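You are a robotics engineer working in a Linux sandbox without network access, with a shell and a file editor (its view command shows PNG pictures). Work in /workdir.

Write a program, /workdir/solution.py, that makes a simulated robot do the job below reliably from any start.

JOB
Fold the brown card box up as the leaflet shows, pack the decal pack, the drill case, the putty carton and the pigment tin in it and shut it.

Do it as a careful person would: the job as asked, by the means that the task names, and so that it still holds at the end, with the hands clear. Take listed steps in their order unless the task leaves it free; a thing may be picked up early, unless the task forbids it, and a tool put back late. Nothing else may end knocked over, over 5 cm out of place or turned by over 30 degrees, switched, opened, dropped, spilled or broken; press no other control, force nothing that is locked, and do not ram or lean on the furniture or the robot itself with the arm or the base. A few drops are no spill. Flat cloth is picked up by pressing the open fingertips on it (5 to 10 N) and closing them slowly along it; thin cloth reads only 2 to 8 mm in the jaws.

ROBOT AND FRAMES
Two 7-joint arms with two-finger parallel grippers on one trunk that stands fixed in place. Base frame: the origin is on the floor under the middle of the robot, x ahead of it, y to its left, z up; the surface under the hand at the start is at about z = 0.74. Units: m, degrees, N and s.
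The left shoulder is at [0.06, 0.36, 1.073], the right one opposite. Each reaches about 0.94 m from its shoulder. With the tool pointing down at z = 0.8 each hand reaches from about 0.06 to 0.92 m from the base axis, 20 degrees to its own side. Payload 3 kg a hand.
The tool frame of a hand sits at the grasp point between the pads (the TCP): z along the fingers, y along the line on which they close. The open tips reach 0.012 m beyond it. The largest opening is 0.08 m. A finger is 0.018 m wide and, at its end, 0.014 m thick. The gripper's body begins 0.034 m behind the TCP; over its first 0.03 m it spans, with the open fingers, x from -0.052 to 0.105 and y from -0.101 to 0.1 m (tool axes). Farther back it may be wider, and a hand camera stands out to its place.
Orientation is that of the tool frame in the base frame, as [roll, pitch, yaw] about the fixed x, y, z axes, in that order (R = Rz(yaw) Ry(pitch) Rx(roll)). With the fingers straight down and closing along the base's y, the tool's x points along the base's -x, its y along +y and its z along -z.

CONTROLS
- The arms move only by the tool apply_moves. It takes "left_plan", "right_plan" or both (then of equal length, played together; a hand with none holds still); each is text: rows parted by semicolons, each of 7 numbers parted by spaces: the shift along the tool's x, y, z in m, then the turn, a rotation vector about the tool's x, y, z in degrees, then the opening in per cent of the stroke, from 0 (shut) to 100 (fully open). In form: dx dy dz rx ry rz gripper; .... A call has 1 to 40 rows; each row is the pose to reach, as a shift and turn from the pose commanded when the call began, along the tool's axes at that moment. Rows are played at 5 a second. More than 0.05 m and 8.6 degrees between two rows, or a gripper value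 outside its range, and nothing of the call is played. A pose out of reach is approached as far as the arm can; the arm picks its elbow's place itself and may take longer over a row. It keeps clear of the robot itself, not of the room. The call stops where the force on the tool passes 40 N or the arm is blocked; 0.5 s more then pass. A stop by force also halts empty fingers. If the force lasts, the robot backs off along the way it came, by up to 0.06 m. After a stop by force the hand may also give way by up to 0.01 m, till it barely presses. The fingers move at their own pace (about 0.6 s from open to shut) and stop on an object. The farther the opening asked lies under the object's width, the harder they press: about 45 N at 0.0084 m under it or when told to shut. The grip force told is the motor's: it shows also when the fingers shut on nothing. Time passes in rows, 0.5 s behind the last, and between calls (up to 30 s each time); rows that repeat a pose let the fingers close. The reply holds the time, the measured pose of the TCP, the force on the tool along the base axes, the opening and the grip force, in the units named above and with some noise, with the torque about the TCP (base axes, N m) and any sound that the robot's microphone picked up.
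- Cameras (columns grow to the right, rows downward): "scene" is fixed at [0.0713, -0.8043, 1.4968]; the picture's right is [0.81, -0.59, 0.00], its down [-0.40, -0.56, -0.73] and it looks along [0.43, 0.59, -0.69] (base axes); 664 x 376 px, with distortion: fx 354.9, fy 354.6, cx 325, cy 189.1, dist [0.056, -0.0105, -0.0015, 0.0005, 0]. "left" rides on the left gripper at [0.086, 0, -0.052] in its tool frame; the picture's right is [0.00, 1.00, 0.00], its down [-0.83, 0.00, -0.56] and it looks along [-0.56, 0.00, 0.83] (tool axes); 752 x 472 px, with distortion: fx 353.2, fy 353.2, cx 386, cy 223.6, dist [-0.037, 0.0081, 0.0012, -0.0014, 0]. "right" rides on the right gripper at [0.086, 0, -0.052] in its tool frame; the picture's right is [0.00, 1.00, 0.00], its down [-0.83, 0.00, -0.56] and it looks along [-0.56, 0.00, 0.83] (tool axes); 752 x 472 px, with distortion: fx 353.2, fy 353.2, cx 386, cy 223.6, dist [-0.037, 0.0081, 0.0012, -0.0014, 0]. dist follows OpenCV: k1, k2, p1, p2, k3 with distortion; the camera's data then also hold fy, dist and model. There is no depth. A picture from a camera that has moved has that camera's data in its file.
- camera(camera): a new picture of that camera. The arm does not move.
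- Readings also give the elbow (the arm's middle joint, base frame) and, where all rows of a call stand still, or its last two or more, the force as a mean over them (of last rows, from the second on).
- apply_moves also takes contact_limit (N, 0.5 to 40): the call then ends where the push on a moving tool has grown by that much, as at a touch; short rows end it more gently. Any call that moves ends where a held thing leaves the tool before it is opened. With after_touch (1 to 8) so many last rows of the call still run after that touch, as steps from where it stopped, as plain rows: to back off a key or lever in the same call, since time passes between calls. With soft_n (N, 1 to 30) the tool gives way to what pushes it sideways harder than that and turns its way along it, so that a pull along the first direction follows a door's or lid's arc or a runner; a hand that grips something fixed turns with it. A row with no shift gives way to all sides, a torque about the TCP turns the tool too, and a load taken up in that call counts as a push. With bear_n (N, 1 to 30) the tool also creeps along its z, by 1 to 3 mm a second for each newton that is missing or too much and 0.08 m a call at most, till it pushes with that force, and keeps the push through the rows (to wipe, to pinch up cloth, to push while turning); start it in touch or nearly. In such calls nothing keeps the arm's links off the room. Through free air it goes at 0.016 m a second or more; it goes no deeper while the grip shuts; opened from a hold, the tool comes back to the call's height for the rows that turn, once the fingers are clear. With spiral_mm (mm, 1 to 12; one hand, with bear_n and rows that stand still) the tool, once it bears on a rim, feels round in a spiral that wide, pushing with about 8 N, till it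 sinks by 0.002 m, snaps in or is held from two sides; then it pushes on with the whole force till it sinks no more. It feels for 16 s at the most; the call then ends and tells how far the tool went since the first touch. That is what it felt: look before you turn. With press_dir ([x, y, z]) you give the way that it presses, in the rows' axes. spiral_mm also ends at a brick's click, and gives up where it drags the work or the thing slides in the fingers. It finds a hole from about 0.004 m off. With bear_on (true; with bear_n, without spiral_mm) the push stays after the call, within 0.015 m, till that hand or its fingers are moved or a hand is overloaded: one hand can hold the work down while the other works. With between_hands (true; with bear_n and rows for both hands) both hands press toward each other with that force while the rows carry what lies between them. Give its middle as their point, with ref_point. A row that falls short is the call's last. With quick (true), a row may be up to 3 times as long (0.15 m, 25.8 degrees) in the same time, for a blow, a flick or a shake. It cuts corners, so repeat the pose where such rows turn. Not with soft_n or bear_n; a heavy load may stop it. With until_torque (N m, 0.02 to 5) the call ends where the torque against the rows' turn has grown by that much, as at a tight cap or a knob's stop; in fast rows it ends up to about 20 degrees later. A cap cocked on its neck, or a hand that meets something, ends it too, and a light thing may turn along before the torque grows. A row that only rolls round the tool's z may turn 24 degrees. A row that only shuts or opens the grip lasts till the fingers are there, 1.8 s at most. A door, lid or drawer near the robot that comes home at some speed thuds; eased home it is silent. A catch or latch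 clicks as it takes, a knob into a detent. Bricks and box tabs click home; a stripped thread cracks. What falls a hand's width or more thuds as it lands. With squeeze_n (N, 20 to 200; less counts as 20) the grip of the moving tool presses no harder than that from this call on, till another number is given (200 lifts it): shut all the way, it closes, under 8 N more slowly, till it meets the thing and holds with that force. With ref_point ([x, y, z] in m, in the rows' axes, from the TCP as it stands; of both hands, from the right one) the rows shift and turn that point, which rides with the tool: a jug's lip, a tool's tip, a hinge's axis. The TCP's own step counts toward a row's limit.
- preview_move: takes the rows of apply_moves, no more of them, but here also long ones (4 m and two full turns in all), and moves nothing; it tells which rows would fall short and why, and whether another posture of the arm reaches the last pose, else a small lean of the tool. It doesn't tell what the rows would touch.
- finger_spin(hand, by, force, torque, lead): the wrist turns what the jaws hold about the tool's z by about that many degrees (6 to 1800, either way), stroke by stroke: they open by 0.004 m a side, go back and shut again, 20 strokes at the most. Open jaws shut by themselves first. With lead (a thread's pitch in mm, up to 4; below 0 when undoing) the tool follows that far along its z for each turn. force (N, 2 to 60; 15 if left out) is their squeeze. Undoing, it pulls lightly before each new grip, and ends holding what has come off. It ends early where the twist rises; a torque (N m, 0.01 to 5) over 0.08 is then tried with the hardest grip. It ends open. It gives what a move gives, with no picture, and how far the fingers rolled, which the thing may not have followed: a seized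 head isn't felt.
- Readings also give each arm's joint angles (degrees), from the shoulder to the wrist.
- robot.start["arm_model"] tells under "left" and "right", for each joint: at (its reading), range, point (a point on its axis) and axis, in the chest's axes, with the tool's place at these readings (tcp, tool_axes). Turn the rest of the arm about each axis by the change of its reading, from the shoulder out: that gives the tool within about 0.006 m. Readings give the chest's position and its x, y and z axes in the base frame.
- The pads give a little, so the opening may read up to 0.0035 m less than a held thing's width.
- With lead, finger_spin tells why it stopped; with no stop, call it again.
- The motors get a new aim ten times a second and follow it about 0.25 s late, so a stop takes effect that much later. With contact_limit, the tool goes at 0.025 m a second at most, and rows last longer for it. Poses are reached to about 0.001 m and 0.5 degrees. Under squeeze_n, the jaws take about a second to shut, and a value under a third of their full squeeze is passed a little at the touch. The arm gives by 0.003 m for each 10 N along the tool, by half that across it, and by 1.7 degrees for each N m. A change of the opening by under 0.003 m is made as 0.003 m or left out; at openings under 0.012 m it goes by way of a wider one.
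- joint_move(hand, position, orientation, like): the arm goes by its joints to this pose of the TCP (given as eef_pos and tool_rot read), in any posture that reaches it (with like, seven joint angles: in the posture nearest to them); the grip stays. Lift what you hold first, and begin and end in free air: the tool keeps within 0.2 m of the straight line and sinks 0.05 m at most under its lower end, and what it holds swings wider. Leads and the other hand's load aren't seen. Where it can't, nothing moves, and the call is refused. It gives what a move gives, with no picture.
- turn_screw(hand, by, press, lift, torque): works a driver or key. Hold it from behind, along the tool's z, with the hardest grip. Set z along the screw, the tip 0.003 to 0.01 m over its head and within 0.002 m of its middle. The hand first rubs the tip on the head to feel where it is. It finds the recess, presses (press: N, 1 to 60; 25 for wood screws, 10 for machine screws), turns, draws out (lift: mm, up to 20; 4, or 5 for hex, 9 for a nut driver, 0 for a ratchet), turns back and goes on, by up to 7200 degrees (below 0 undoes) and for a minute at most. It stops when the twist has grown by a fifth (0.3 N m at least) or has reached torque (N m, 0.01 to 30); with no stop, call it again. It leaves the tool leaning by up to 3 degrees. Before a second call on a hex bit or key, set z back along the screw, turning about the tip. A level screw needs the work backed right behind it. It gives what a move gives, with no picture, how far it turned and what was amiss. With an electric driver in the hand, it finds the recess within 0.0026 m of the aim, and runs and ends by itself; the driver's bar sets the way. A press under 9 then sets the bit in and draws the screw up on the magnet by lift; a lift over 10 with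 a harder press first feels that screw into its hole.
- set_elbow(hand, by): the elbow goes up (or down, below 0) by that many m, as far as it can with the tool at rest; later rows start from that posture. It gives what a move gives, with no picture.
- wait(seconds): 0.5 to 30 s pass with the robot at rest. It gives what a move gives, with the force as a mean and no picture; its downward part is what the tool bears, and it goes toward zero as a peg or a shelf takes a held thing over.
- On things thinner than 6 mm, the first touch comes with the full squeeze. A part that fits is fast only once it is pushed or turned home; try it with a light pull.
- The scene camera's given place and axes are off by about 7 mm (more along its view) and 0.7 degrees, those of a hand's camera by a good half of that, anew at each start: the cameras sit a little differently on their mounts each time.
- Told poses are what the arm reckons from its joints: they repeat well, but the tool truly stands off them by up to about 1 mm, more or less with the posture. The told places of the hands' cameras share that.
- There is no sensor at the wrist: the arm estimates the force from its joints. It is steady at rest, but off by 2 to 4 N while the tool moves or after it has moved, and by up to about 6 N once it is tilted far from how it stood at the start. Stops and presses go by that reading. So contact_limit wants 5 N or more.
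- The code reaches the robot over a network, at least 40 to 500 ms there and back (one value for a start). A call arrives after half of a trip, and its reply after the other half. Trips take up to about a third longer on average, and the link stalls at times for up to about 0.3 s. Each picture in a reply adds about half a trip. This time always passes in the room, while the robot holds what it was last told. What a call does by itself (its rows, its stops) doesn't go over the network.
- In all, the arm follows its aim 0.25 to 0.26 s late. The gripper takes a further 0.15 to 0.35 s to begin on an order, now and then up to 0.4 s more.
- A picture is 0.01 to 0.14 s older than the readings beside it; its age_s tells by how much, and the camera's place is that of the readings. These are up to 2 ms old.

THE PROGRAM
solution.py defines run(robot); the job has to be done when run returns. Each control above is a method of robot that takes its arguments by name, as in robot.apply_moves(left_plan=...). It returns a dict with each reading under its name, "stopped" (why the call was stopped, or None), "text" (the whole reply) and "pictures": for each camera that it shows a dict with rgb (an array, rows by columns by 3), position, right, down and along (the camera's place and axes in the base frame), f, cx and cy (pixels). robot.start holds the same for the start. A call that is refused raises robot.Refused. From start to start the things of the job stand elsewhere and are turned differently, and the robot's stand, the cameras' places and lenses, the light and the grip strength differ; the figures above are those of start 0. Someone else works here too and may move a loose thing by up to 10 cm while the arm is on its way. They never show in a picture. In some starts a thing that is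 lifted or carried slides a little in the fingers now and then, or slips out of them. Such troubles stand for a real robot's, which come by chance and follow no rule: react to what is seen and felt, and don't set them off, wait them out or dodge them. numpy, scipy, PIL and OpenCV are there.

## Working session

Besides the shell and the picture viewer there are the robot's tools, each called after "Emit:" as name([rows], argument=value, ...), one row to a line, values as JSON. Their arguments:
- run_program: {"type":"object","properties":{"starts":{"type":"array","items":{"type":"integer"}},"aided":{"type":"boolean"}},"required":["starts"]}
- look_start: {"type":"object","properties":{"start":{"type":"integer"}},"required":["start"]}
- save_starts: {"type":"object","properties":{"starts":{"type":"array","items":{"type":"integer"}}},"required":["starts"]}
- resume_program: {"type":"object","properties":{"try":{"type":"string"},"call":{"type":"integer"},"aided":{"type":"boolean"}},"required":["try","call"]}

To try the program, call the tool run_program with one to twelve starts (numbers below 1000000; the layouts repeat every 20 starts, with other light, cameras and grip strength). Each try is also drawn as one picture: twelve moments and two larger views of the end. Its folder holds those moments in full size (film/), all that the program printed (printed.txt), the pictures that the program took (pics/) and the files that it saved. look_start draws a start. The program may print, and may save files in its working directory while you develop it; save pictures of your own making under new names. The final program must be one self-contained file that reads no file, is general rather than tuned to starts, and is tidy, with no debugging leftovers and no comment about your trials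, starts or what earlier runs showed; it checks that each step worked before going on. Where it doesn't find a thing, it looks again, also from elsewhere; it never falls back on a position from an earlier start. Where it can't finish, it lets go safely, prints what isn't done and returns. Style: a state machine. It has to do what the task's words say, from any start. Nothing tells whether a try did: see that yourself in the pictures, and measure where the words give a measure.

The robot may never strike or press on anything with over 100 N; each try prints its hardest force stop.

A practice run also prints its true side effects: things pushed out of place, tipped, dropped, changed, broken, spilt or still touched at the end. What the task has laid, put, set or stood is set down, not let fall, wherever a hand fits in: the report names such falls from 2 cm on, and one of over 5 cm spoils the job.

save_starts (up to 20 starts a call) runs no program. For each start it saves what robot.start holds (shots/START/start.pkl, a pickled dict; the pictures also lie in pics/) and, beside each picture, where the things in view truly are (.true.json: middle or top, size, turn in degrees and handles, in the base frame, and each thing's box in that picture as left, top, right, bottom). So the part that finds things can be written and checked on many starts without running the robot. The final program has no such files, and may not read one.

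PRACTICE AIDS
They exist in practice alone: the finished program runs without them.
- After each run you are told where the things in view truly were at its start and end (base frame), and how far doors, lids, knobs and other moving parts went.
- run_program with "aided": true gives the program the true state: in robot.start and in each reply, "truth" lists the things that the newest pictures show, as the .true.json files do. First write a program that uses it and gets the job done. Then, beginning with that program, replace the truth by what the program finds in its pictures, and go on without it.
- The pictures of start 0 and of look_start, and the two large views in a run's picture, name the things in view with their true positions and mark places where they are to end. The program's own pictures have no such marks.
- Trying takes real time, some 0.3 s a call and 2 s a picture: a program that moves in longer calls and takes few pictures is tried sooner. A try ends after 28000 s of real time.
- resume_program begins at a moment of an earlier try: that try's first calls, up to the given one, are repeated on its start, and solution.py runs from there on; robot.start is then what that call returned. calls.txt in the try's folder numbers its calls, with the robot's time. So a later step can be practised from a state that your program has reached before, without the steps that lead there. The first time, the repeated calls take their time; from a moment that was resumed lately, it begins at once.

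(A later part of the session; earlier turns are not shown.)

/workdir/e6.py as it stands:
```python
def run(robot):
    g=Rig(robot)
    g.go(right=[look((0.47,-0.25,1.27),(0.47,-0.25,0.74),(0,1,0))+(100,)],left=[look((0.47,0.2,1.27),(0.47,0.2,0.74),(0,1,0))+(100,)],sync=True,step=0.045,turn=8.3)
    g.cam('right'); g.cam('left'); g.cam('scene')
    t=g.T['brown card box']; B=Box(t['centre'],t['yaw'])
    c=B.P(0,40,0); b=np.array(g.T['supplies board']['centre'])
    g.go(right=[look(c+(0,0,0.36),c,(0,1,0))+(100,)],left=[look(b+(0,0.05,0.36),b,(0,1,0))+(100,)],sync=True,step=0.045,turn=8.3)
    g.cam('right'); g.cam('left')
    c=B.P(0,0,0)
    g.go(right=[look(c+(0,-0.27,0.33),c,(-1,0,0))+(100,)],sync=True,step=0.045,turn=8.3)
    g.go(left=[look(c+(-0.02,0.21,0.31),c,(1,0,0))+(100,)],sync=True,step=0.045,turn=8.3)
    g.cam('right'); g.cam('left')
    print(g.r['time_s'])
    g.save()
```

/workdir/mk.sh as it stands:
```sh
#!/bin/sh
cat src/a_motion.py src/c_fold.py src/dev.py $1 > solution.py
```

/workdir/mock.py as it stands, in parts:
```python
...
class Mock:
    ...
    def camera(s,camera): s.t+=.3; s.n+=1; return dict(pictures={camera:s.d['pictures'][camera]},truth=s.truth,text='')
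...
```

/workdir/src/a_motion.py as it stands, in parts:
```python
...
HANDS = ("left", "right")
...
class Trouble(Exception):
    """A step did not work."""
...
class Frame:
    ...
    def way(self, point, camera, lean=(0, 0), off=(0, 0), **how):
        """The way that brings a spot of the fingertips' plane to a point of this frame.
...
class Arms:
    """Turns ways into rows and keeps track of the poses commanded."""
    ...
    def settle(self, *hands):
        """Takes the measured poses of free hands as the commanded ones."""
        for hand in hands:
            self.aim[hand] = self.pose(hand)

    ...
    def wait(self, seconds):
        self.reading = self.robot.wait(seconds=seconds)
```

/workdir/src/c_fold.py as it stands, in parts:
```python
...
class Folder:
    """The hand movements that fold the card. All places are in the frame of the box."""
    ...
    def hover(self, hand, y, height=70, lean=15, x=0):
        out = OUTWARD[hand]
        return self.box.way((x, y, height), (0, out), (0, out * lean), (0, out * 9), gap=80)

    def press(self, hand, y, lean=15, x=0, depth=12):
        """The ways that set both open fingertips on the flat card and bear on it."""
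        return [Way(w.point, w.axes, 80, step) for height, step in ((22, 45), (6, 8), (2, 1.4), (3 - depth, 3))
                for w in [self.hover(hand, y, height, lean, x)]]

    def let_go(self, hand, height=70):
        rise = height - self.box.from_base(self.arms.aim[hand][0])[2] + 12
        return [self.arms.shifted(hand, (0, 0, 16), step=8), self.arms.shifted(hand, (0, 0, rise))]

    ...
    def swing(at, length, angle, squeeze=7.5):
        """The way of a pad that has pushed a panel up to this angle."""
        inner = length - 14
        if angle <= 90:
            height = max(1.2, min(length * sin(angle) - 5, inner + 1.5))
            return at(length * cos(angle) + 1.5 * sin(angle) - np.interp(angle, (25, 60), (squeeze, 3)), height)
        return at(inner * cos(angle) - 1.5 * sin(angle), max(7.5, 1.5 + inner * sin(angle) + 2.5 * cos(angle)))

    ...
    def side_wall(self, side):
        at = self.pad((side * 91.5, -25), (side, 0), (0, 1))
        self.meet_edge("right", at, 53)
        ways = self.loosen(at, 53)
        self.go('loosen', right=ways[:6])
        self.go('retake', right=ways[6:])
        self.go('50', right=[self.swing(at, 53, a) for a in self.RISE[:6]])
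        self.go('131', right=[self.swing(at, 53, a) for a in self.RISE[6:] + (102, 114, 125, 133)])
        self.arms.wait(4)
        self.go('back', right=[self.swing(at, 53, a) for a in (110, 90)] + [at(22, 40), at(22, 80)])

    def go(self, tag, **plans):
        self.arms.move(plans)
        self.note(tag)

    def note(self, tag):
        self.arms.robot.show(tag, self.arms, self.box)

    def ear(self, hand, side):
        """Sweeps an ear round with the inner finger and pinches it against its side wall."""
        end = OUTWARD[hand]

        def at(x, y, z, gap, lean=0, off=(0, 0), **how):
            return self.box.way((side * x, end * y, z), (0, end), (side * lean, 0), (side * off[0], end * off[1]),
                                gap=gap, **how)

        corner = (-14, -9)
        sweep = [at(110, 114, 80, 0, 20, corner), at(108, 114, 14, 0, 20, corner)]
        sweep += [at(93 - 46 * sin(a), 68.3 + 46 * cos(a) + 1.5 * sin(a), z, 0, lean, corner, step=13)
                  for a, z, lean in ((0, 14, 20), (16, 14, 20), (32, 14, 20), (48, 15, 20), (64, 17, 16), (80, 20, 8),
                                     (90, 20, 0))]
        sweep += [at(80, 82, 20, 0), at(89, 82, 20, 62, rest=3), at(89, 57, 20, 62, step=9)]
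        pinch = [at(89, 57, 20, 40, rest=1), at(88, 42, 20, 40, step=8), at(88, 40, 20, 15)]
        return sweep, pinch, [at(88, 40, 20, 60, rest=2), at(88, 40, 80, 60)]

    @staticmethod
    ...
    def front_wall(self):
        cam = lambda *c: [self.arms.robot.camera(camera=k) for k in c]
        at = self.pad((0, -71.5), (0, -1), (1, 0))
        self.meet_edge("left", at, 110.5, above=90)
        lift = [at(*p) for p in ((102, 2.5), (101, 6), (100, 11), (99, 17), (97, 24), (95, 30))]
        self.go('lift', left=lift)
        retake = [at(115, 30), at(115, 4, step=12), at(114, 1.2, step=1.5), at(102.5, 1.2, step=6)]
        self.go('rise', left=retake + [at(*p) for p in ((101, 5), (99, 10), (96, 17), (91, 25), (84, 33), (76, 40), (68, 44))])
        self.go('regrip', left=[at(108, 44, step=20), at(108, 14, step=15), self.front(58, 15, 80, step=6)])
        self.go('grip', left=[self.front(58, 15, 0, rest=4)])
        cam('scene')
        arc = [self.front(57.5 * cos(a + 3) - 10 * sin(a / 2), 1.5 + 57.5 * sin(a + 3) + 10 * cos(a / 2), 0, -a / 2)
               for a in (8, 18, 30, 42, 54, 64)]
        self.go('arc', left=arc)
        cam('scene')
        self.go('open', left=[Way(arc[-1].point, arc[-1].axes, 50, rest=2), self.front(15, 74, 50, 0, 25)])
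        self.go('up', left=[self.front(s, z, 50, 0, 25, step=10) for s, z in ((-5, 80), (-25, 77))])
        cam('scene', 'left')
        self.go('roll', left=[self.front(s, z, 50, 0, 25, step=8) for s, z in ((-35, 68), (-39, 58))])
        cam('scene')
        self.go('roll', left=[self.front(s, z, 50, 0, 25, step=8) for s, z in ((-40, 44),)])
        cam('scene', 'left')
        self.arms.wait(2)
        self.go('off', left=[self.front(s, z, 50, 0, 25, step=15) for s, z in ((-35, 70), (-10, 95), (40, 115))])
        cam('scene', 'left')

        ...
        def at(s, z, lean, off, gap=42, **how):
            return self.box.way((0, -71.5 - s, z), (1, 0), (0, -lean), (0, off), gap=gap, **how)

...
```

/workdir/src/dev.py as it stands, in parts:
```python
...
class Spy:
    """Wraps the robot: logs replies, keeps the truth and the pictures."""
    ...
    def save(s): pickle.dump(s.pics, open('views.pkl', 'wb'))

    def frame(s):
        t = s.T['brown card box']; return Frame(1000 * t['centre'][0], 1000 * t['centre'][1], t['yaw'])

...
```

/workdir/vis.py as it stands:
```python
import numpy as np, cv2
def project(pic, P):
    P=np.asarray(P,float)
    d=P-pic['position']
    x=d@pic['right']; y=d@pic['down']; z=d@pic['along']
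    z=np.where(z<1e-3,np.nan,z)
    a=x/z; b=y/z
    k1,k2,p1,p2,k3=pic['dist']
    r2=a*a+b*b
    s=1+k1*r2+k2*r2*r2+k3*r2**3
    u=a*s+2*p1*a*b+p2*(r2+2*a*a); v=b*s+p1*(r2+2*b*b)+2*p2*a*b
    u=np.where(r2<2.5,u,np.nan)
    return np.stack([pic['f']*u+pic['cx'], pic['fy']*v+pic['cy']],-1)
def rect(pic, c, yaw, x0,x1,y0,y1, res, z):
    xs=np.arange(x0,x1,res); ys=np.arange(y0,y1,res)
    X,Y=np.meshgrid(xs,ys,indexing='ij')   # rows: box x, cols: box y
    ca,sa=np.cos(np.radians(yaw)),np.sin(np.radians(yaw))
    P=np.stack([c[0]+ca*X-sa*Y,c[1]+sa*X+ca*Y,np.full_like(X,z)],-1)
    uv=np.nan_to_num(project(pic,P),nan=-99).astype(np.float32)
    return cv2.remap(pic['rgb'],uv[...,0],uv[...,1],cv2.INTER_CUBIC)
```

Emit:
resume_program(try="runs/020_start13", call=45, aided=true)

```text
start 13: the program ran to its end; ended at 141 s after 17 calls; force stops 1, the hardest at 47 N; side effects: swap box inner is still touched; swap box lid is still touched; picture: runs/023_start13/film.png
truly, at the start (base frame, m): brown card box middle [0.528, -0.108, 0.741], turned -176.0 degrees; decal pack middle [0.511, 0.215, 0.756], turned -90.0 degrees; brown card box inside top [0.528, -0.11, 0.743], turned -176.0 degrees; drill case middle [0.451, 0.171, 0.756], turned -81.0 degrees; putty carton middle [0.58, 0.21, 0.757], turned -83.0 degrees; pigment tin middle [0.391, 0.232, 0.757], turned -86.0 degrees; supplies board middle [0.488, 0.204, 0.744], turned -86.0 degrees; brown card box left side middle [0.646, -0.099, 0.741], turned to -0.0 degrees (shut 90.0, open 0.0); box leaflet middle [0.838, -0.03, 0.873], turned -86.0 degrees; brown card box left back ear middle [0.653, -0.196, 0.741], turned to 0.0 degrees (shut 90.0, open 0.0); brown card box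 back wall middle [0.536, -0.206, 0.741], turned to -0.0 degrees (shut 90.0, open 0.0); brown card box left front ear middle [0.638, -0.001, 0.741], turned to -0.0 degrees (shut 90.0, open 0.0); brown card box left lid wing middle [0.65, -0.293, 0.741], turned to 0.0 degrees (shut 90.0, open 0.0); brown card box inner wall middle [0.516, 0.049, 0.741], turned to -0.0 degrees (shut 90.0, open 0.0); brown card box front wall middle [0.52, -0.01, 0.741], turned to -0.0 degrees (shut 90.0, open 0.0); brown card box lid middle [0.543, -0.299, 0.741], turned to 0.0 degrees (shut 90.0, open 0.0)
truly, at the end (base frame, m): brown card box middle [0.534, -0.117, 0.741], turned -175.0 degrees; brown card box inside top [0.534, -0.118, 0.743], turned -175.0 degrees; brown card box inner wall middle [0.531, -0.079, 0.807], turned to 58.2 degrees (shut 90.0, open 0.0); brown card box lid middle [0.55, -0.307, 0.741], turned to 0.0 degrees (shut 90.0, open 0.0); brown card box back wall middle [0.542, -0.215, 0.741], turned to -0.0 degrees (shut 90.0, open 0.0); brown card box wall top middle [0.529, -0.053, 0.797], turned to 10.4 degrees (shut 90.0, open 0.0); brown card box front wall middle [0.529, -0.049, 0.768], turned to 97.0 degrees (shut 90.0, open 0.0); brown card box right front ear middle [0.455, -0.068, 0.775], turned to 115.9 degrees (shut 90.0, open 0.0); brown card box left front ear middle [0.605, -0.055, 0.775], turned to 115.7 degrees (shut 90.0, open 0.0); brown card box right back ear middle [0.467, -0.188, 0.776], turned to 95.9 degrees (shut 90.0, open 0.0); brown card box right side middle [0.434, -0.125, 0.767], turned to 71.2 degrees (shut 90.0, open 0.0); brown card box left back ear middle [0.612, -0.177, 0.776], turned to 94.5 degrees (shut 90.0, open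 0.0); brown card box right lid wing middle [0.443, -0.319, 0.742], turned to 0.4 degrees (shut 90.0, open 0.0); brown card box left side middle [0.634, -0.109, 0.767], turned to 70.4 degrees (shut 90.0, open 0.0); brown card box left lid wing middle [0.657, -0.302, 0.742], turned to 0.4 degrees (shut 90.0, open 0.0); brown card box lid flap middle [0.557, -0.396, 0.742], turned to 0.1 degrees (shut 90.0, open 0.0)
truly, parts that move: brown card box left side turns from 90 (shut) to 0 (open) degrees: -0 at the start, -0 to 70.4 on the way, 70.4 at the end; brown card box left back ear turns from 90 (shut) to 0 (open) degrees: 0 at the start, 0 to 94.7 on the way, 94.5 at the end; brown card box back wall turns from 90 (shut) to 0 (open) degrees: -0 at the start, -0.1 to 2.4 on the way, -0 at the end; brown card box left front ear turns from 90 (shut) to 0 (open) degrees: -0 at the start, -0 to 122.4 on the way, 115.7 at the end; brown card box left lid wing turns from 90 (shut) to 0 (open) degrees: 0 at the start, 0 to 0.4 on the way, 0.4 at the end; brown card box inner wall turns from 90 (shut) to 0 (open) degrees: -0 at the start, -0 to 70.1 on the way, 58.2 at the end; brown card box front wall turns from 90 (shut) to 0 (open) degrees: -0 at the start, -0.1 to 99.3 on the way, 97 at the end; brown card box lid turns from 90 (shut) to 0 (open) degrees: 0 at the start, 0 to 0.1 on the way, 0 at the end
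#2 120s edge shift -3.1 back 7.9 l[-2 -142  2] g80 F[0 -19  5] r[3 150  5] g80 F[2 5 30] S+=68 eb+=96 eb-=95 ef+=96 ef-=95 | box [-1  0  1] 0 
#3 122s lift l[-1 -133  32] g80 F[0 -14  4] r[2 151  5] g80 F[1 8 30] S+=68 eb+=96 eb-=95 ef+=96 ef-=95 T=16 I=19 | box [-1  1  1] 0 
#4 126s rise l[-1 -100  48] g80 F[-1 -4 8] r[2 152  5] g80 F[1 8 31] S+=68 eb+=96 eb-=95 ef+=96 ef-=95 T=12 I=67 | box [-2  1  2] 0 
#5 128s regrip l[ 0 -132  15] g80 F[0 -3 3] r[2 151  5] g80 F[1 8 30] S+=68 eb+=96 eb-=95 ef+=96 ef-=95 T=3 I=35 | box [-2  1  2] 0 
#6 130s grip l[ 0 -130  15] g3 F[0 -2 2] r[2 151  5] g80 F[1 8 31] S+=68 eb+=96 eb-=95 ef+=96 ef-=95 F=6 T=14 I=70 | box [-2  1  2] 0 
#8 132s arc l[0 -89 63] g3 F[0 0 4] r[2 151  5] g80 F[1 7 30] S+=68 eb+=96 eb-=95 ef+=96 ef-=95 F=68 T=7 I=46 | box [-2  1  2] 0 
#10 135s open l[0 -62 74] g50 F[1 0 0] r[2 151  5] g80 F[0 8 29] S+=68 eb+=96 eb-=95 ef+=96 ef-=95 F=68 T=5 I=42 B=2 | box [-2  1  5] 0 2
#11 137s up l[0 -22 77] g51 F[-2 -2 2] r[2 151  5] g80 F[1 7 31] S+=68 S-=70 eb+=96 eb-=95 ef+=106 ef-=107 F=96 T=6 I=42 B=2 | box [-2  1  4] 0 2
#14 139s roll l[0 -11 67] g52 F[3 -13 22] r[2 151  5] g80 F[0 8 29] S+=71 S-=68 eb+=96 eb-=95 ef+=119 ef-=122 F=99 T=14 I=52 | box [-2  1  1] 0 
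   >> 16 ['stopped in row 2 (left hand): the force on the tool passed its limit at 47 N (the readings are from after the stop); the commanded pose is now the measured one']
a move ended early: stopped in row 2 (left hand): the force on the tool passed its limit at 47 N (the readings are from after the stop); the commanded pose is now the measured one
#16 141s trouble l[0 -7 68] g63 F[1 4 7] r[2 152  5] g80 F[-3 0 3] S+=71 S-=69 eb+=96 eb-=94 ef+=109 ef-=111 F=94 T=11 I=60 | box [-2  6  1] 0
```

```bash
cd /workdir && python - <<'E'
import pickle,cv2,numpy as np,sys
sys.path.insert(0,'.')
import vis
v=pickle.load(open('runs/023_start13/views.pkl','rb'))
print([(p['cam'],p['tag']) for p in v])
ims=[]
for p in v[2:]:
    im=p['rgb'][...,::-1]
    if p['cam']=='scene':
        u,w=vis.project(p,np.array([.53,-.08,.79])).astype(int)
        im=cv2.resize(im[w-47:w+47,u-75:u+75],(752,472),interpolation=cv2.INTER_CUBIC)
    ims.append(im)
while len(ims)%2: ims.append(ims[0]*0)
cv2.imwrite('v/a.png',np.vstack([np.hstack(ims[i:i+2]) for i in range(0,len(ims),2)]))
E
```

```text
[('scene', '1'), ('scene', '7'), ('scene', '9'), ('scene', '12'), ('left', '13'), ('scene', '15'), ('left', '17')]
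```

View /workdir/v/a.png

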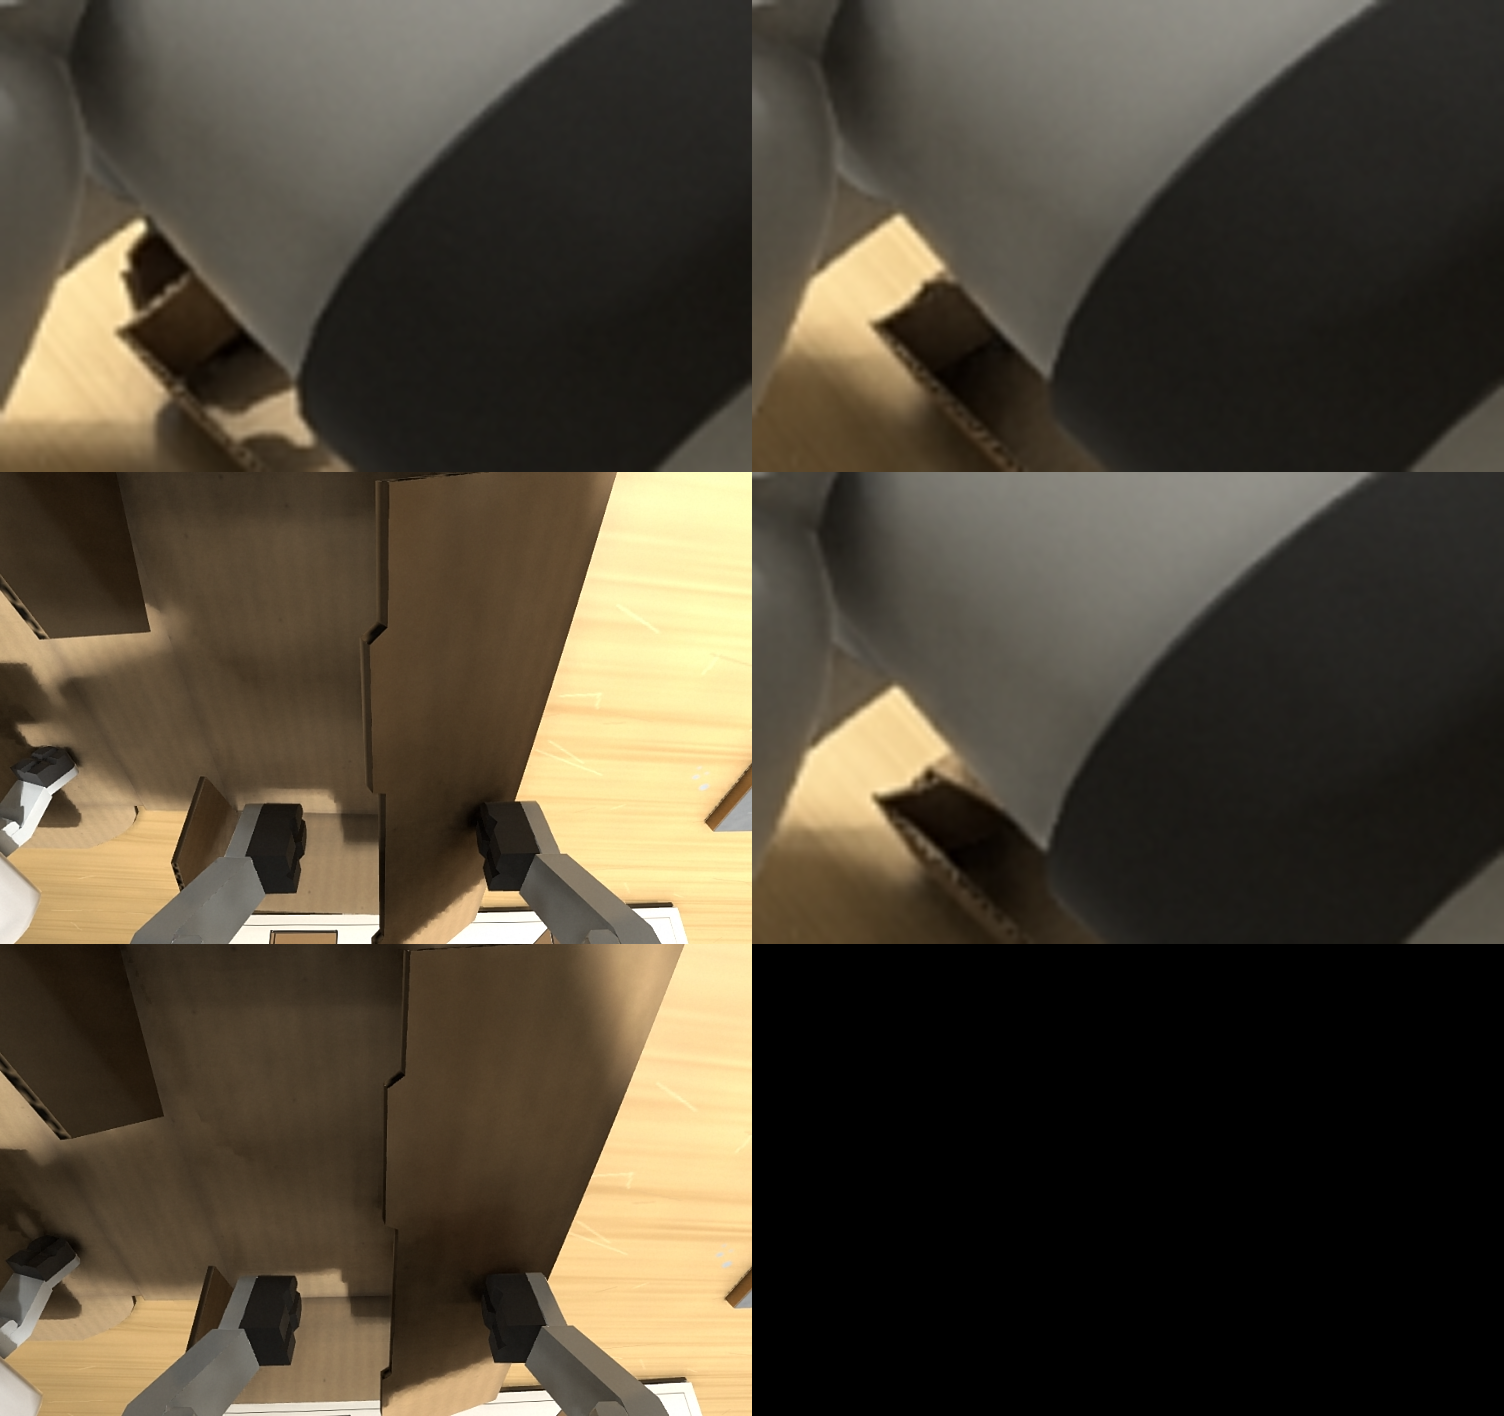

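```bash
cd /workdir && for r in 012 013 014 016 017 018 019; do echo "== $r"; cut -c1-190 runs/${r}_start13/printed.txt 2>/dev/null | grep -v loosen | head -24; done
```

```text
== 012
push 90 r [102.2  60.1  38.8] F[ 0.6 -0.3  1.2] {'R side': 88.9} [0. 0. 1.] -175.0 
    rel 43.5 43.5 [-2.6  0.3  1.5]
push 90 r [102.5  60.3  38.6] F[ 0.9 -0.8 -0.9] {'R side': 88.7} [0. 0. 1.] -175.0 
    rel 51.2 51.2 [-3.3  0.3  0.4]
push 105 r [91.6 60.5 41.9] F[ 0.4 -0.2  1.3] {'R side': 103.8} [0. 0. 1.] -175.0 
    rel 55.0 55.0 [-3.5 -1.4  0.1]
push 120 r [81.6 60.2 38.7] F[0.2 1.3 1.3] {'R side': 118.8} [0. 0. 1.] -175.0 
    rel 61.7 61.7 [-1.7  0.8  0.9]
push 135 r [72.2 59.9 32.6] F[-0.4  0.3  3.7] {'R side': 134.3} [0. 0. 1.] -175.0 
    rel 69.8 69.8 [-2.2  0.4  1.7]
push 150 r [67.8 60.  27.1] F[ 9.7 -1.1 12.6] {'R back ear': -18.2, 'R side': 144.2, 'R front ear': -19.6} [0. 0. 1.] -175.0 
    rel 78.1 78.1 [-1.5 -0.7  1.7]
push 165 r [64.1 60.1 21.8] F[14.   2.9 25.8] {'R back ear': -44.0, 'R side': 152.9, 'R front ear': -47.6} [0. 0. 1.] -175.0 
    rel 85.4 85.4 [-2.5 -0.5 -0.7]
   >> ['stopped in row 25 (right hand): the force on the tool passed its limit at 44 N (the readings are from after the stop); the commanded pose is now the measured one']
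push 178 r [60.2 57.7 21.7] F[-3.5 -3.   8.5] {'R back ear': -56.9, 'R side': 154.2, 'L back ear': 0.9, 'R front ear': -58.9} [-1.  6.  1.] -173.0 
   >> ['stopped in row 5 (right hand): the force on the tool passed its limit at 46 N (the readings are from after the stop); the commanded pose is now the measured one']
    rel 153.7 154.3 [-1.8 -1.1  9.8]
   >> ['stopped in row 36 (right hand): the force on the tool passed its limit at 46 N (the readings are from after the stop); the commanded pose is now the measured one']
push 178 r [60.8 59.5 18.4] F[-1.7 -0.5  8.2] {'R back ear': -53.2, 'R side': 152.8, 'L back ear': 0.8, 'R front ear': -54.0} [-7. 10.  1.] -172.0 
    rel 91.1 91.1 [-1.2  0.2  0.5]
== 013
push 0 r [71.5 60.5 31.6] F[1.5 1.3 3.1] {'R back ear': -1.2, 'R side': 135.2, 'R front ear': -1.2} [0. 0. 1.] -175.0 
    rel 69.2
push 0 r [71.2 60.  31.4] F[1.  0.7 4. ] {'R back ear': -2.1, 'R side': 135.8, 'R front ear': -2.4} [0. 0. 1.] -175.0 
    rel 73.2
push 5 r [71.6 60.2 31. ] F[ 2.4 -0.2  2.2] {'R back ear': -2.5, 'R side': 135.8, 'R front ear': -2.8} [0. 0. 1.] -175.0 
    rel 80.0
push 10 r [71.4 60.  31.7] F[-0.2 -1.1  3.6] {'R back ear': -2.3, 'R side': 135.7, 'R front ear': -2.5} [0. 0. 1.] -175.0 
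    rel 80.6
push 20 r [71.2 60.2 31.7] F[0.8 0.1 3.5] {'R back ear': -2.5, 'R side': 135.8, 'R front ear': -2.7} [0. 0. 1.] -175.0 
    rel 80.7
push 40 r [71.5 60.3 31.7] F[ 0.7 -1.5  3.5] {'R back ear': -2.2, 'R side': 135.6, 'R front ear': -2.4} [0. 0. 1.] -175.0 
    rel 80.7
push 90 r [71.1 60.  31.4] F[0.5 0.8 3.4] {'R back ear': -3.7, 'R side': 136.6, 'R front ear': -4.1} [0. 0. 1.] -175.0 
    rel 81.3
81.2
== 014
== 016
Traceback (most recent call last):
  File "solution.py", line 297, in run
    go('hover',left=[f.hover('left',-145,90,15)],right=[B.way((120,-20,150),(0,1),gap=80)]); arms.settle(*HANDS)
    ~~^^^^^^^^^^^^^^^^^^^^^^^^^^^^^^^^^^^^^^^^^^^^^^^^^^^^^^^^^^^^^^^^^^^^^^^^^^^^^^^^^^^^^
  File "solution.py", line 295, in go
    arms.move(plans); spy.show(tag,arms,B)
    ~~~~~~~~~^^^^^^^
  File "solution.py", line 128, in move
    self.reading = self.robot.apply_moves(
                   ~~~~~~~~~~~~~~~~~~~~~~^
  File "solution.py", line 269, in call
    r = getattr(s.robot, name)(**a); s.n += 1; s.note(r)
Refused: row 1 steps farther than a row can; nothing moved
== 017
#1 3s hover l[ 0 -137  92] g80 F[-1 0 0] r[120 -20 150] g80 F[-3 0 -1]  | box [0 0 1] 0 
#3 6s hold l[ 0 -136  5] g80 F[10 -4 30] r[121 -20 150] g80 F[-3 0 -1]  | box [0 0 2] 0 
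#4 10s take l[-4 -136  5] g80 F[0 -1 26] r[98 -24  2] g80 F[10 3 4]  | box [-7  0  2] 1 
#5 11s 25 l[-4 -136  5] g80 F[-1 -1 25] r[94 -24 24] g80 F[8 3 0] S+=21 F=-1 I=1 B=-1 | box [-7 -1  4] 1 1
#6 13s 60 l[-4 -136  5] g80 F[1 -1 26] r[76 -25 48] g80 F[-3 1 0] S+=5 I=1 | box [-7  0  2] 1 
#7 14s 90 l[-4 -136  5] g80 F[1 -1 26] r[50 -25 43] g80 F[-3 -2 0] S+=5 I=1 | box [-7  0  2] 1 
#8 16s 131 l[-4 -136  5] g80 F[1 -1 26] r[25 -25 32] g80 F[-3 -2 1] S+=5 I=1 | box [-7  0  2] 1 
#10 22s back l[-4 -136  5] g80 F[0 0 26] r[73 -25 82] g80 F[-2 1 0] S+=5 I=1 | box [-7  0  2] 1 
#11 27s take l[ 0 -135  5] g80 F[9 -2 28] r[-101 -20  6] g80 F[-21  7 -1] S+=5 S-=4 I=1 | box [3 1 2] -1 
#12 28s 25 l[ 0 -135  5] g80 F[8 -1 26] r[-89 -26 24] g80 F[-2 0 0] S+=5 S-=6 T=-1 I=1 | box [3 1 2] -1 
#13 30s 60 l[ 0 -135  5] g80 F[9 -1 28] r[-75 -26 49] g80 F[-3 1 1] S+=5 S-=6 T=-1 I=1 | box [3 1 2] -1 
#14 31s 90 l[ 0 -135  5] g80 F[8 -1 27] r[-49 -25 43] g80 F[-3 0 1] S+=5 S-=6 T=-1 I=1 | box [2 1 2] -1 
#15 32s 131 l[ 0 -135  5] g80 F[8 -1 28] r[-25 -25 31] g80 F[-4 -1 0] S+=5 S-=6 T=-1 I=1 | box [2 1 2] -1 
#17 39s back l[ 0 -135  5] g80 F[8 -1 28] r[-73 -25 81] g80 F[-3 1 0] S+=5 S-=6 T=-1 I=1 | box [2 1 2] -1 
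#18 42s e45 l[ 0 -135  5] g80 F[7 0 26] r[-75 109 20] g0 F[-4 1 -1] S-=6 T=-1 I=1 | box [2 1 2] 0 
#19 44s e90 l[ 0 -135  5] g80 F[8 0 28] r[-62 79 20] g0 F[-1 -1 1] S-=6 T=-1 I=1 | box [2 1 2] 0 
#20 46s e125 l[ 0 -135  5] g80 F[7 0 27] r[-73 40 20] g46 F[-2 0 1] S-=6 T=-1 I=1 | box [2 1 2] 0 
#21 48s pinch l[ 0 -135  5] g80 F[7 -1 27] r[-86 39 20] g15 F[-1 0 1] S-=6 T=-1 I=1 | box [2 1 2] 0 
#23 52s held l[ 0 -135  5] g80 F[7 0 27] r[-86 39 20] g15 F[-2 0 1] S-=6 T=-1 I=1 | box [1 1 2] 0 
#24 54s back l[ 0 -135  5] g80 F[7 -1 27] r[-83 40 80] g40 F[-3 -1 1] S-=6 T=-1 I=1 | box [1 1 2] 0 
#25 57s e45 l[-1 -135  5] g80 F[7 0 27] r[77 108 19] g0 F[-2 1 0] S+=5 T=-1 I=1 | box [1 1 2] 0 
#26 59s e90 l[-1 -135  5] g80 F[7 1 26] r[64 78 19] g0 F[-2 1 1] S+=5 T=-1 I=1 | box [1 1 2] 0 
#27 61s e125 l[-1 -135  5] g80 F[7 1 27] r[75 39 20] g46 F[-2 0 -1] S+=5 T=-1 I=1 | box [1 1 2] 0 
#28 63s pinch l[-1 -135  5] g80 F[7 0 27] r[88 39 20] g15 F[-3 1 -1] S+=5 T=-1 I=1 | box [1 1 2] 0 
== 018
#1 3s hover l[-1 -136  93] g80 F[-1 0 0] r[120 -20 150] g80 F[-3 0 0]  | box [0 0 1] 0 
#3 6s hold l[ 1 -136  5] g80 F[10 -4 29] r[121 -20 150] g80 F[-3 0 0]  | box [0 0 2] 0 
#4 9s edge shift -6.5 back 4.5 l[ 3 -136  5] g80 F[0 -1 26] r[105 -24  2] g80 F[11 3 7]  | box [1 0 1] 1 
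#6 13s retake l[ 1 -136  5] g80 F[-4 -1 24] r[101 -26  2] g80 F[5 0 2] S+=6 I=1 | box [-5 -1  2] 2 
#7 15s 50 l[ 1 -136  5] g80 F[-4 -1 25] r[84 -26 37] g80 F[1 -1 0] S+=48 I=1 | box [-5 -1  2] 2 
#8 17s 131 l[ 1 -136  5] g80 F[-4 0 25] r[25 -26 33] g80 F[0 -1 4] S+=130 I=1 | box [-5 -1  2] 2 
#10 24s back l[ 1 -136  5] g80 F[-4 0 25] r[74 -26 82] g80 F[-3 1 1] S+=75 I=1 | box [-5 -1  2] 2 
#11 27s edge shift -5.0 back 6.0 l[ 1 -136  5] g80 F[6 -2 29] r[-105 -21  3] g80 F[-19  5 -1] S+=75 S-=1 | box [-1 -1  2] 1 
#13 32s retake l[ 2 -136  5] g80 F[6 -2 29] r[-102 -26  6] g80 F[-14  0  2] S+=75 S-=13 T=-1 I=1 | box [1 0 1] 0 
#14 34s 50 l[ 2 -136  5] g80 F[6 -2 29] r[-84 -25 38] g80 F[-6 0 1] S+=75 S-=52 I=1 | box [1 0 2] 0 
#15 36s 131 l[ 2 -136  5] g80 F[6 -3 29] r[-26 -26 33] g80 F[-5 2 4] S+=75 S-=133 T=-1 I=1 | box [1 0 1] 0 
#17 43s back l[ 2 -136  5] g80 F[5 -3 29] r[-73 -26 82] g80 F[-3 0 -1] S+=74 S-=76 T=-1 I=1 | box [1 0 2] 0 
#18 46s e45 l[ 1 -136  5] g80 F[5 -3 28] r[-79 111 22] g0 F[-10 11  6] S-=107 eb-=31 F=2 I=1 B=-9 L=7 | box [1 0 5] 0 2
   >> 19 ['stopped in row 3 (left hand): the force on the tool passed its limit at 40 N (the readings are from after the stop); the commanded pose is now the measured one']
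a move ended early: stopped in row 3 (left hand): the force on the tool passed its limit at 40 N (the readings are from after the stop); the commanded pose is now the measured one
#19 47s trouble l[ 1 -138  5] g80 F[1 1 6] r[-70 98 26] g0 F[-3 0 0] S-=84 eb-=32 B=-2 L=2 | box [ 21 -20   2] -3 1
== 019
#1 45s e32 l[ 1 -136  5] g80 F[5 -2 28] r[-82 117  9] g0 F[-4 3 0] S-=89 eb-=31 T=-1 I=1 | box [0 0 2] 0 
#2 47s e94 l[ 1 -136  5] g80 F[5 -1 28] r[-62 78 20] g0 F[-3 5 1] S-=88 eb-=97 F=1 T=-1 I=1 B=-1 | box [0 0 3] 0 1
#3 49s e125 l[ 1 -141  5] g80 F[9 -13 30] r[-81 53 24] g48 F[-12 24  7] S-=76 eb-=127 F=1 T=-1 I=1 B=-2 | box [-13 -11   3] 6 1
#4 51s pinch l[ 0 -141  5] g80 F[7 -13 30] r[-92 49 24] g16 F[-7 21 7] S-=90 eb-=129 F=1 T=-1 I=1 B=-1 | box [-18 -14   3] 8 1
#7 58s back l[-1 -139  5] g80 F[5 -9 29] r[-85 39 79] g40 F[-2 0 0] S+=74 S-=76 eb-=74 | box [-21 -13   2] 9 
   >> 8 ['stopped in row 21 (left hand): the force on the tool passed its limit at 40 N (the readings are from after the stop); the commanded pose is now the measured one']
a move ended early: stopped in row 21 (left hand): the force on the tool passed its limit at 40 N (the readings are from after the stop); the commanded pose is now the measured one
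#8 63s trouble l[-2 -138  5] g80 F[0 0 2] r[74 81 20] g46 F[-4 1 1] S+=94 S-=76 eb+=7 | box [-40 -22   2] 15 
```

```bash
cd /workdir && python - <<'E'
s=open('src/c_fold.py').read()
s=s.replace('''        self.go('131', right=[self.swing(at, 53, a) for a in self.RISE[6:] + (102, 114, 125, 133)])
        self.arms.wait(4)
        self.go('back', right=[self.swing(at, 53, a) for a in (110, 90)] + [at(22, 40), at(22, 80)])
''','''        self.go('over', right=[self.swing(at, 53, a) for a in self.RISE[6:] + (102, 114, 125)]
                + [at(-29, 30), at(-34, 24.5), at(-36, 19)])
        self.arms.wait(4)
        self.note('held')
        self.go('back', right=[at(-30, 30), at(-12, 42), at(16, 42), at(16, 80)])
''')
open('src/c_fold.py','w').write(s)
E
cat > e7.py <<'E'
def run(robot):
    spy=Spy(robot); arms=Arms(spy); f=Folder(arms); B=f.box=spy.frame(); go=f.go
    try:
        go('hover',left=[f.hover('left',-145,90,15)],right=[B.way((120,-20,150),(0,1),gap=80)]); arms.settle(*HANDS)
        go('hold',left=f.press('left',-145,15))
        for side in (1,-1): f.side_wall(side)
        if spy.T['left side']['now']<50: raise Trouble('wall')
        spy.camera(camera='right')
        for side in (-1,1):
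            sweep,pinch,back=f.ear('right',side)
            go('e16',right=sweep[:4]); go('e48',right=sweep[4:6]); go('e90',right=sweep[6:9]); go('open',right=sweep[9:11]); go('e125',right=sweep[11:]); go('g40',right=pinch[:2]); go('pinch',right=pinch[2:])
            arms.wait(3); go('back',right=back)
        spy.camera(camera='right')
    except Trouble as e: print(e); f.note('trouble'); spy.camera(camera='right')
    spy.save()
E
./mk.sh e7.py
```

```text
(no output)
```

Emit:
run_program(starts=[13], aided=true)

```text
start 13: the program ran to its end; ended at 80 s after 36 calls; force stops 0; side effects: swap box inner is still touched; picture: runs/024_start13/film.png
truly, at the start (base frame, m): brown card box middle [0.528, -0.108, 0.741], turned -176.0 degrees; decal pack middle [0.511, 0.215, 0.756], turned -90.0 degrees; brown card box inside top [0.528, -0.11, 0.743], turned -176.0 degrees; drill case middle [0.451, 0.171, 0.756], turned -81.0 degrees; putty carton middle [0.58, 0.21, 0.757], turned -83.0 degrees; pigment tin middle [0.391, 0.232, 0.757], turned -86.0 degrees; supplies board middle [0.488, 0.204, 0.744], turned -86.0 degrees; brown card box left side middle [0.646, -0.099, 0.741], turned to -0.0 degrees (shut 90.0, open 0.0); box leaflet middle [0.838, -0.03, 0.873], turned -86.0 degrees; brown card box left back ear middle [0.653, -0.196, 0.741], turned to 0.0 degrees (shut 90.0, open 0.0); brown card box back wall middle [0.536, -0.206, 0.741], turned to -0.0 degrees (shut 90.0, open 0.0); brown card box left front ear middle [0.638, -0.001, 0.741], turned to -0.0 degrees (shut 90.0, open 0.0); brown card box left lid wing middle [0.65, -0.293, 0.741], turned to 0.0 degrees (shut 90.0, open 0.0); brown card box inner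 wall middle [0.516, 0.049, 0.741], turned to -0.0 degrees (shut 90.0, open 0.0); brown card box front wall middle [0.52, -0.01, 0.741], turned to -0.0 degrees (shut 90.0, open 0.0); brown card box lid middle [0.543, -0.299, 0.741], turned to 0.0 degrees (shut 90.0, open 0.0)
truly, at the end (base frame, m): brown card box middle [0.529, -0.108, 0.742], turned -176.0 degrees; decal pack middle [0.511, 0.215, 0.756], turned -90.0 degrees; brown card box inside top [0.529, -0.11, 0.743], turned -176.0 degrees; drill case middle [0.451, 0.171, 0.756], turned -81.0 degrees; putty carton middle [0.58, 0.21, 0.757], turned -83.0 degrees; pigment tin middle [0.391, 0.232, 0.757], turned -86.0 degrees; brown card box wall top middle [0.52, 0.02, 0.741], turned to -0.8 degrees (shut 90.0, open 0.0); brown card box inner wall middle [0.518, 0.049, 0.741], turned to 0.9 degrees (shut 90.0, open 0.0); brown card box front wall middle [0.522, -0.01, 0.742], turned to -0.0 degrees (shut 90.0, open 0.0); brown card box right back ear middle [0.464, -0.178, 0.774], turned to 95.6 degrees (shut 90.0, open 0.0); brown card box right side middle [0.431, -0.115, 0.767], turned to 75.7 degrees (shut 90.0, open 0.0); brown card box left front ear middle [0.622, -0.004, 0.767], turned to -4.8 degrees (shut 90.0, open 0.0); brown card box right front ear middle [0.42, -0.018, 0.766], turned to -7.8 degrees (shut 90.0, open 0.0); brown card box back wall middle [0.536, -0.206, 0.742], turned to -0.1 degrees (shut 90.0, open 0.0); brown card box left side middle [0.627, -0.101, 0.767], turned to 75.3 degrees (shut 90.0, open 0.0); brown card box left back ear middle [0.604, -0.169, 0.775], turned to 94.5 degrees (shut 90.0, open 0.0)
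truly, parts that move: brown card box left side turns from 90 (shut) to 0 (open) degrees: -0 at the start, -0 to 145.1 on the way, 75.3 at the end; brown card box left back ear turns from 90 (shut) to 0 (open) degrees: 0 at the start, -19.3 to 163.7 on the way, 94.5 at the end; brown card box back wall turns from 90 (shut) to 0 (open) degrees: -0 at the start, -1.4 to -0 on the way, -0.1 at the end; brown card box left front ear turns from 90 (shut) to 0 (open) degrees: -0 at the start, -19.1 to -0 on the way, -4.8 at the end; brown card box left lid wing turns from 90 (shut) to 0 (open) degrees: 0 at the start, 0 to 0 on the way, 0 at the end; brown card box inner wall turns from 90 (shut) to 0 (open) degrees: -0 at the start, -0 to 0.9 on the way, 0.9 at the end; brown card box front wall turns from 90 (shut) to 0 (open) degrees: -0 at the start, -0.2 to 1.9 on the way, -0 at the end; brown card box lid turns from 90 (shut) to 0 (open) degrees: 0 at the start, -0.4 to 0.1 on the way, -0.1 at the end
F[7 -2 28] r[-83 -26 38] g80 F[-6 0 1] S+=84 S-=53 ef+=-8 I=1 | box [2 0 2] 0 
#14 36s over l[ 0 -136  5] g80 F[6 -2 28] r[-21 -26 29] g80 F[-10  2 14] S+=84 S-=140 eb+=-8 eb-=-4 ef+=-8 ef-=-4 T=-1 I=1 | box [2 0 1] 0 
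#15 41s held l[ 0 -136  5] g80 F[6 -2 28] r[-18 -26 26] g80 F[-7 3 11] S+=84 S-=145 eb+=-8 eb-=-19 ef+=-8 ef-=-19 T=-1 I=1 | box [2 0 1] 0 
#16 42s back l[ 0 -136  5] g80 F[6 -2 28] r[-67 -25 81] g80 F[-4 1 -2] S+=84 S-=83 eb-=-5 ef+=-8 ef-=-5 T=-1 I=1 | box [1 0 2] 0 
#18 45s e16 l[ 0 -136  5] g80 F[6 -1 28] r[-93 121  9] g0 F[-4 2 0] S-=88 eb-=14 ef+=-8 ef-=-5 T=-1 I=1 | box [1 0 2] 0 
#19 46s e48 l[ 0 -136  5] g80 F[6 -1 27] r[-72 109 10] g0 F[-4 1 -1] S-=90 eb-=47 ef+=-8 ef-=-5 I=1 | box [1 0 2] 0 
#20 48s e90 l[ 0 -136  5] g80 F[5 -1 27] r[-61 79 20] g0 F[-3 5 1] S-=92 eb-=90 ef+=-8 ef-=-5 F=1 T=-1 I=1 B=-1 | box [1 0 3] 0 1
#21 50s open l[-1 -136  5] g80 F[6 -1 28] r[-89 80 20] g62 F[-3 1 0] S-=81 eb-=89 ef+=-8 ef-=-5 T=-1 I=1 | box [1 0 2] 0 
#22 51s e125 l[-1 -136  5] g80 F[6 -1 28] r[-88 56 19] g62 F[-1 2 1] S-=80 eb-=122 ef+=-8 ef-=-5 T=-1 I=1 | box [0 0 2] 0 
#23 53s g40 l[-1 -136  5] g80 F[5 -1 27] r[-87 41 20] g40 F[-2 1 -1] S+=84 S-=76 eb-=144 ef+=-8 ef-=-5 T=-1 I=1 | box [0 0 2] 0 
#24 54s pinch l[-1 -135  5] g80 F[5 -1 28] r[-88 39 20] g16 F[-3 0 -1] S+=84 S-=86 eb-=164 ef+=-8 ef-=-5 T=-1 I=1 | box [0 0 1] 0 
#26 61s back l[-1 -135  5] g80 F[5 -1 27] r[-88 38 79] g60 F[-2 2 -1] S+=84 S-=75 eb-=94 ef+=-8 ef-=-5 T=-1 I=1 | box [0 0 2] 0 
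#27 64s e16 l[-1 -135  5] g80 F[5 -1 27] r[93 121  9] g0 F[1 1 0] S+=88 eb+=16 ef+=-8 ef-=-5 T=-1 I=1 | box [0 0 2] 0 
#28 66s e48 l[-1 -135  5] g80 F[5 -1 27] r[72 108  9] g0 F[0 1 0] S+=90 eb+=48 ef+=-8 ef-=-5 I=1 B=-1 | box [0 0 2] 0 
#29 67s e90 l[-1 -135  5] g80 F[5 -2 28] r[60 78 20] g0 F[-1 3 0] S+=92 eb+=90 ef+=-8 ef-=-5 F=2 T=-1 I=1 B=-1 | box [0 0 4] 0 2
#30 69s open l[-1 -135  5] g80 F[5 -1 27] r[89 81 19] g62 F[-2 2 0] S+=80 eb+=89 ef+=-8 ef-=-5 T=-1 I=1 | box [0 0 2] 0 
#31 70s e125 l[-1 -135  5] g80 F[5 -1 27] r[89 56 19] g62 F[-1 2 -1] S+=80 eb+=123 eb-=94 ef+=-8 ef-=-5 T=-1 I=1 | box [0 0 2] 0 
#32 72s g40 l[-1 -135  5] g80 F[5 0 28] r[88 41 19] g40 F[-2 1 0] S+=75 eb+=146 eb-=94 ef+=-8 ef-=-5 T=-1 I=1 | box [0 0 2] 0 
#33 73s pinch l[-1 -135  5] g80 F[4 -1 27] r[88 39 19] g15 F[-1 2 0] S+=85 eb+=165 eb-=94 ef+=-8 ef-=-5 T=-1 I=1 | box [0 0 2] 0 
#35 79s back l[-1 -135  5] g80 F[3 -1 27] r[88 39 79] g60 F[-3 0 1] S+=76 S-=75 eb+=97 eb-=94 ef+=-8 ef-=-5 T=-1 I=1 | box [0 0 2] 0
```

```bash
cd /workdir && python - <<'E'
s=open('src/c_fold.py').read()
s=s.replace("at(-34, 24.5), at(-36, 19)])\n        self.arms.wait(4)","at(-35, 23), at(-38, 15)])\n        self.arms.wait(4.5)")
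s=s.replace('''        sweep += [at(80, 82, 20, 0), at(89, 82, 20, 62, rest=3), at(89, 57, 20, 62, step=9)]
        pinch = [at(89, 57, 20, 40, rest=1), at(88, 42, 20, 40, step=8), at(88, 40, 20, 15)]
        return sweep, pinch, [at(88, 40, 20, 60, rest=2), at(88, 40, 80, 60)]
''','''        sweep += [at(78, 82, 20, 0), at(84, 82, 20, 48, rest=3), at(84, 70, 20, 48, step=6), at(78, 68, 20, 40, rest=1)]
        pinch = [at(78, 50, 20, 40, step=9), at(78, 42, 20, 40, step=8), at(82, 40, 20, 15), at(87, 40, 20, 15)]
        return sweep, pinch, [at(85, 40, 20, 34), at(79, 40, 20, 34, rest=1), at(79, 40, 80, 34, step=20)]
''')
open('src/c_fold.py','w').write(s)
E
cat > e7.py <<'E'
def run(robot):
    spy=Spy(robot); arms=Arms(spy); f=Folder(arms); B=f.box=spy.frame(); go=f.go
    try:
        go('hover',left=[f.hover('left',-145,90,15)],right=[B.way((120,-20,150),(0,1),gap=80)]); arms.settle(*HANDS)
        go('hold',left=f.press('left',-145,15))
        for side in (1,-1): f.side_wall(side)
        if spy.T['left side']['now']<50: raise Trouble('wall')
        for hand in ('right','left'):
          for side in (-1,1):
            sweep,pinch,back=f.ear(hand,side)
            if hand=='right' and side<0: go('e90',**{hand:sweep[:9]}); go('e100',**{hand:sweep[9:]}); go('g40',**{hand:pinch[:2]}); go('pinch',**{hand:pinch[2:]})
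            else: go('pinch',**{hand:sweep+pinch})
            arms.wait(3); go('back',**{hand:back})
          if hand=='right':
            go('over',right=[f.hover('right',160,60)]); arms.settle('right')
            go('hold',right=f.press('right',160))
            go('free',left=f.let_go('left',90)); arms.settle('left'); spy.camera(camera='left'); f.box=spy.frame()
        go('aside',left=[f.box.way((0,-170,110),(0,-1),gap=80)]); spy.camera(camera='left'); f.note('ears'); f.box=spy.frame()
        f.front_wall()
    except Trouble as e: print(e); f.note('trouble'); spy.camera(camera='left')
    spy.save()
E
python - <<'E'
s=open('/workdir/src/c_fold.py').read()
s=s.replace("        cam('scene')\n","").replace("cam('scene', 'left')","cam('left')")
s=s.replace("self.go('loosen', right=ways[:6])\n        self.go('retake', right=ways[6:])\n        self.go('50', right=[self.swing(at, 53, a) for a in self.RISE[:6]])\n        self.go('over', right=[self.swing(at, 53, a) for a in self.RISE[6:] + (102, 114, 125)]","self.go('over', right=ways + [self.swing(at, 53, a) for a in self.RISE + (102, 114, 125)]")
open('/workdir/src/c_fold.py','w').write(s)
E
./mk.sh e7.py
```

```text
(no output)
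```

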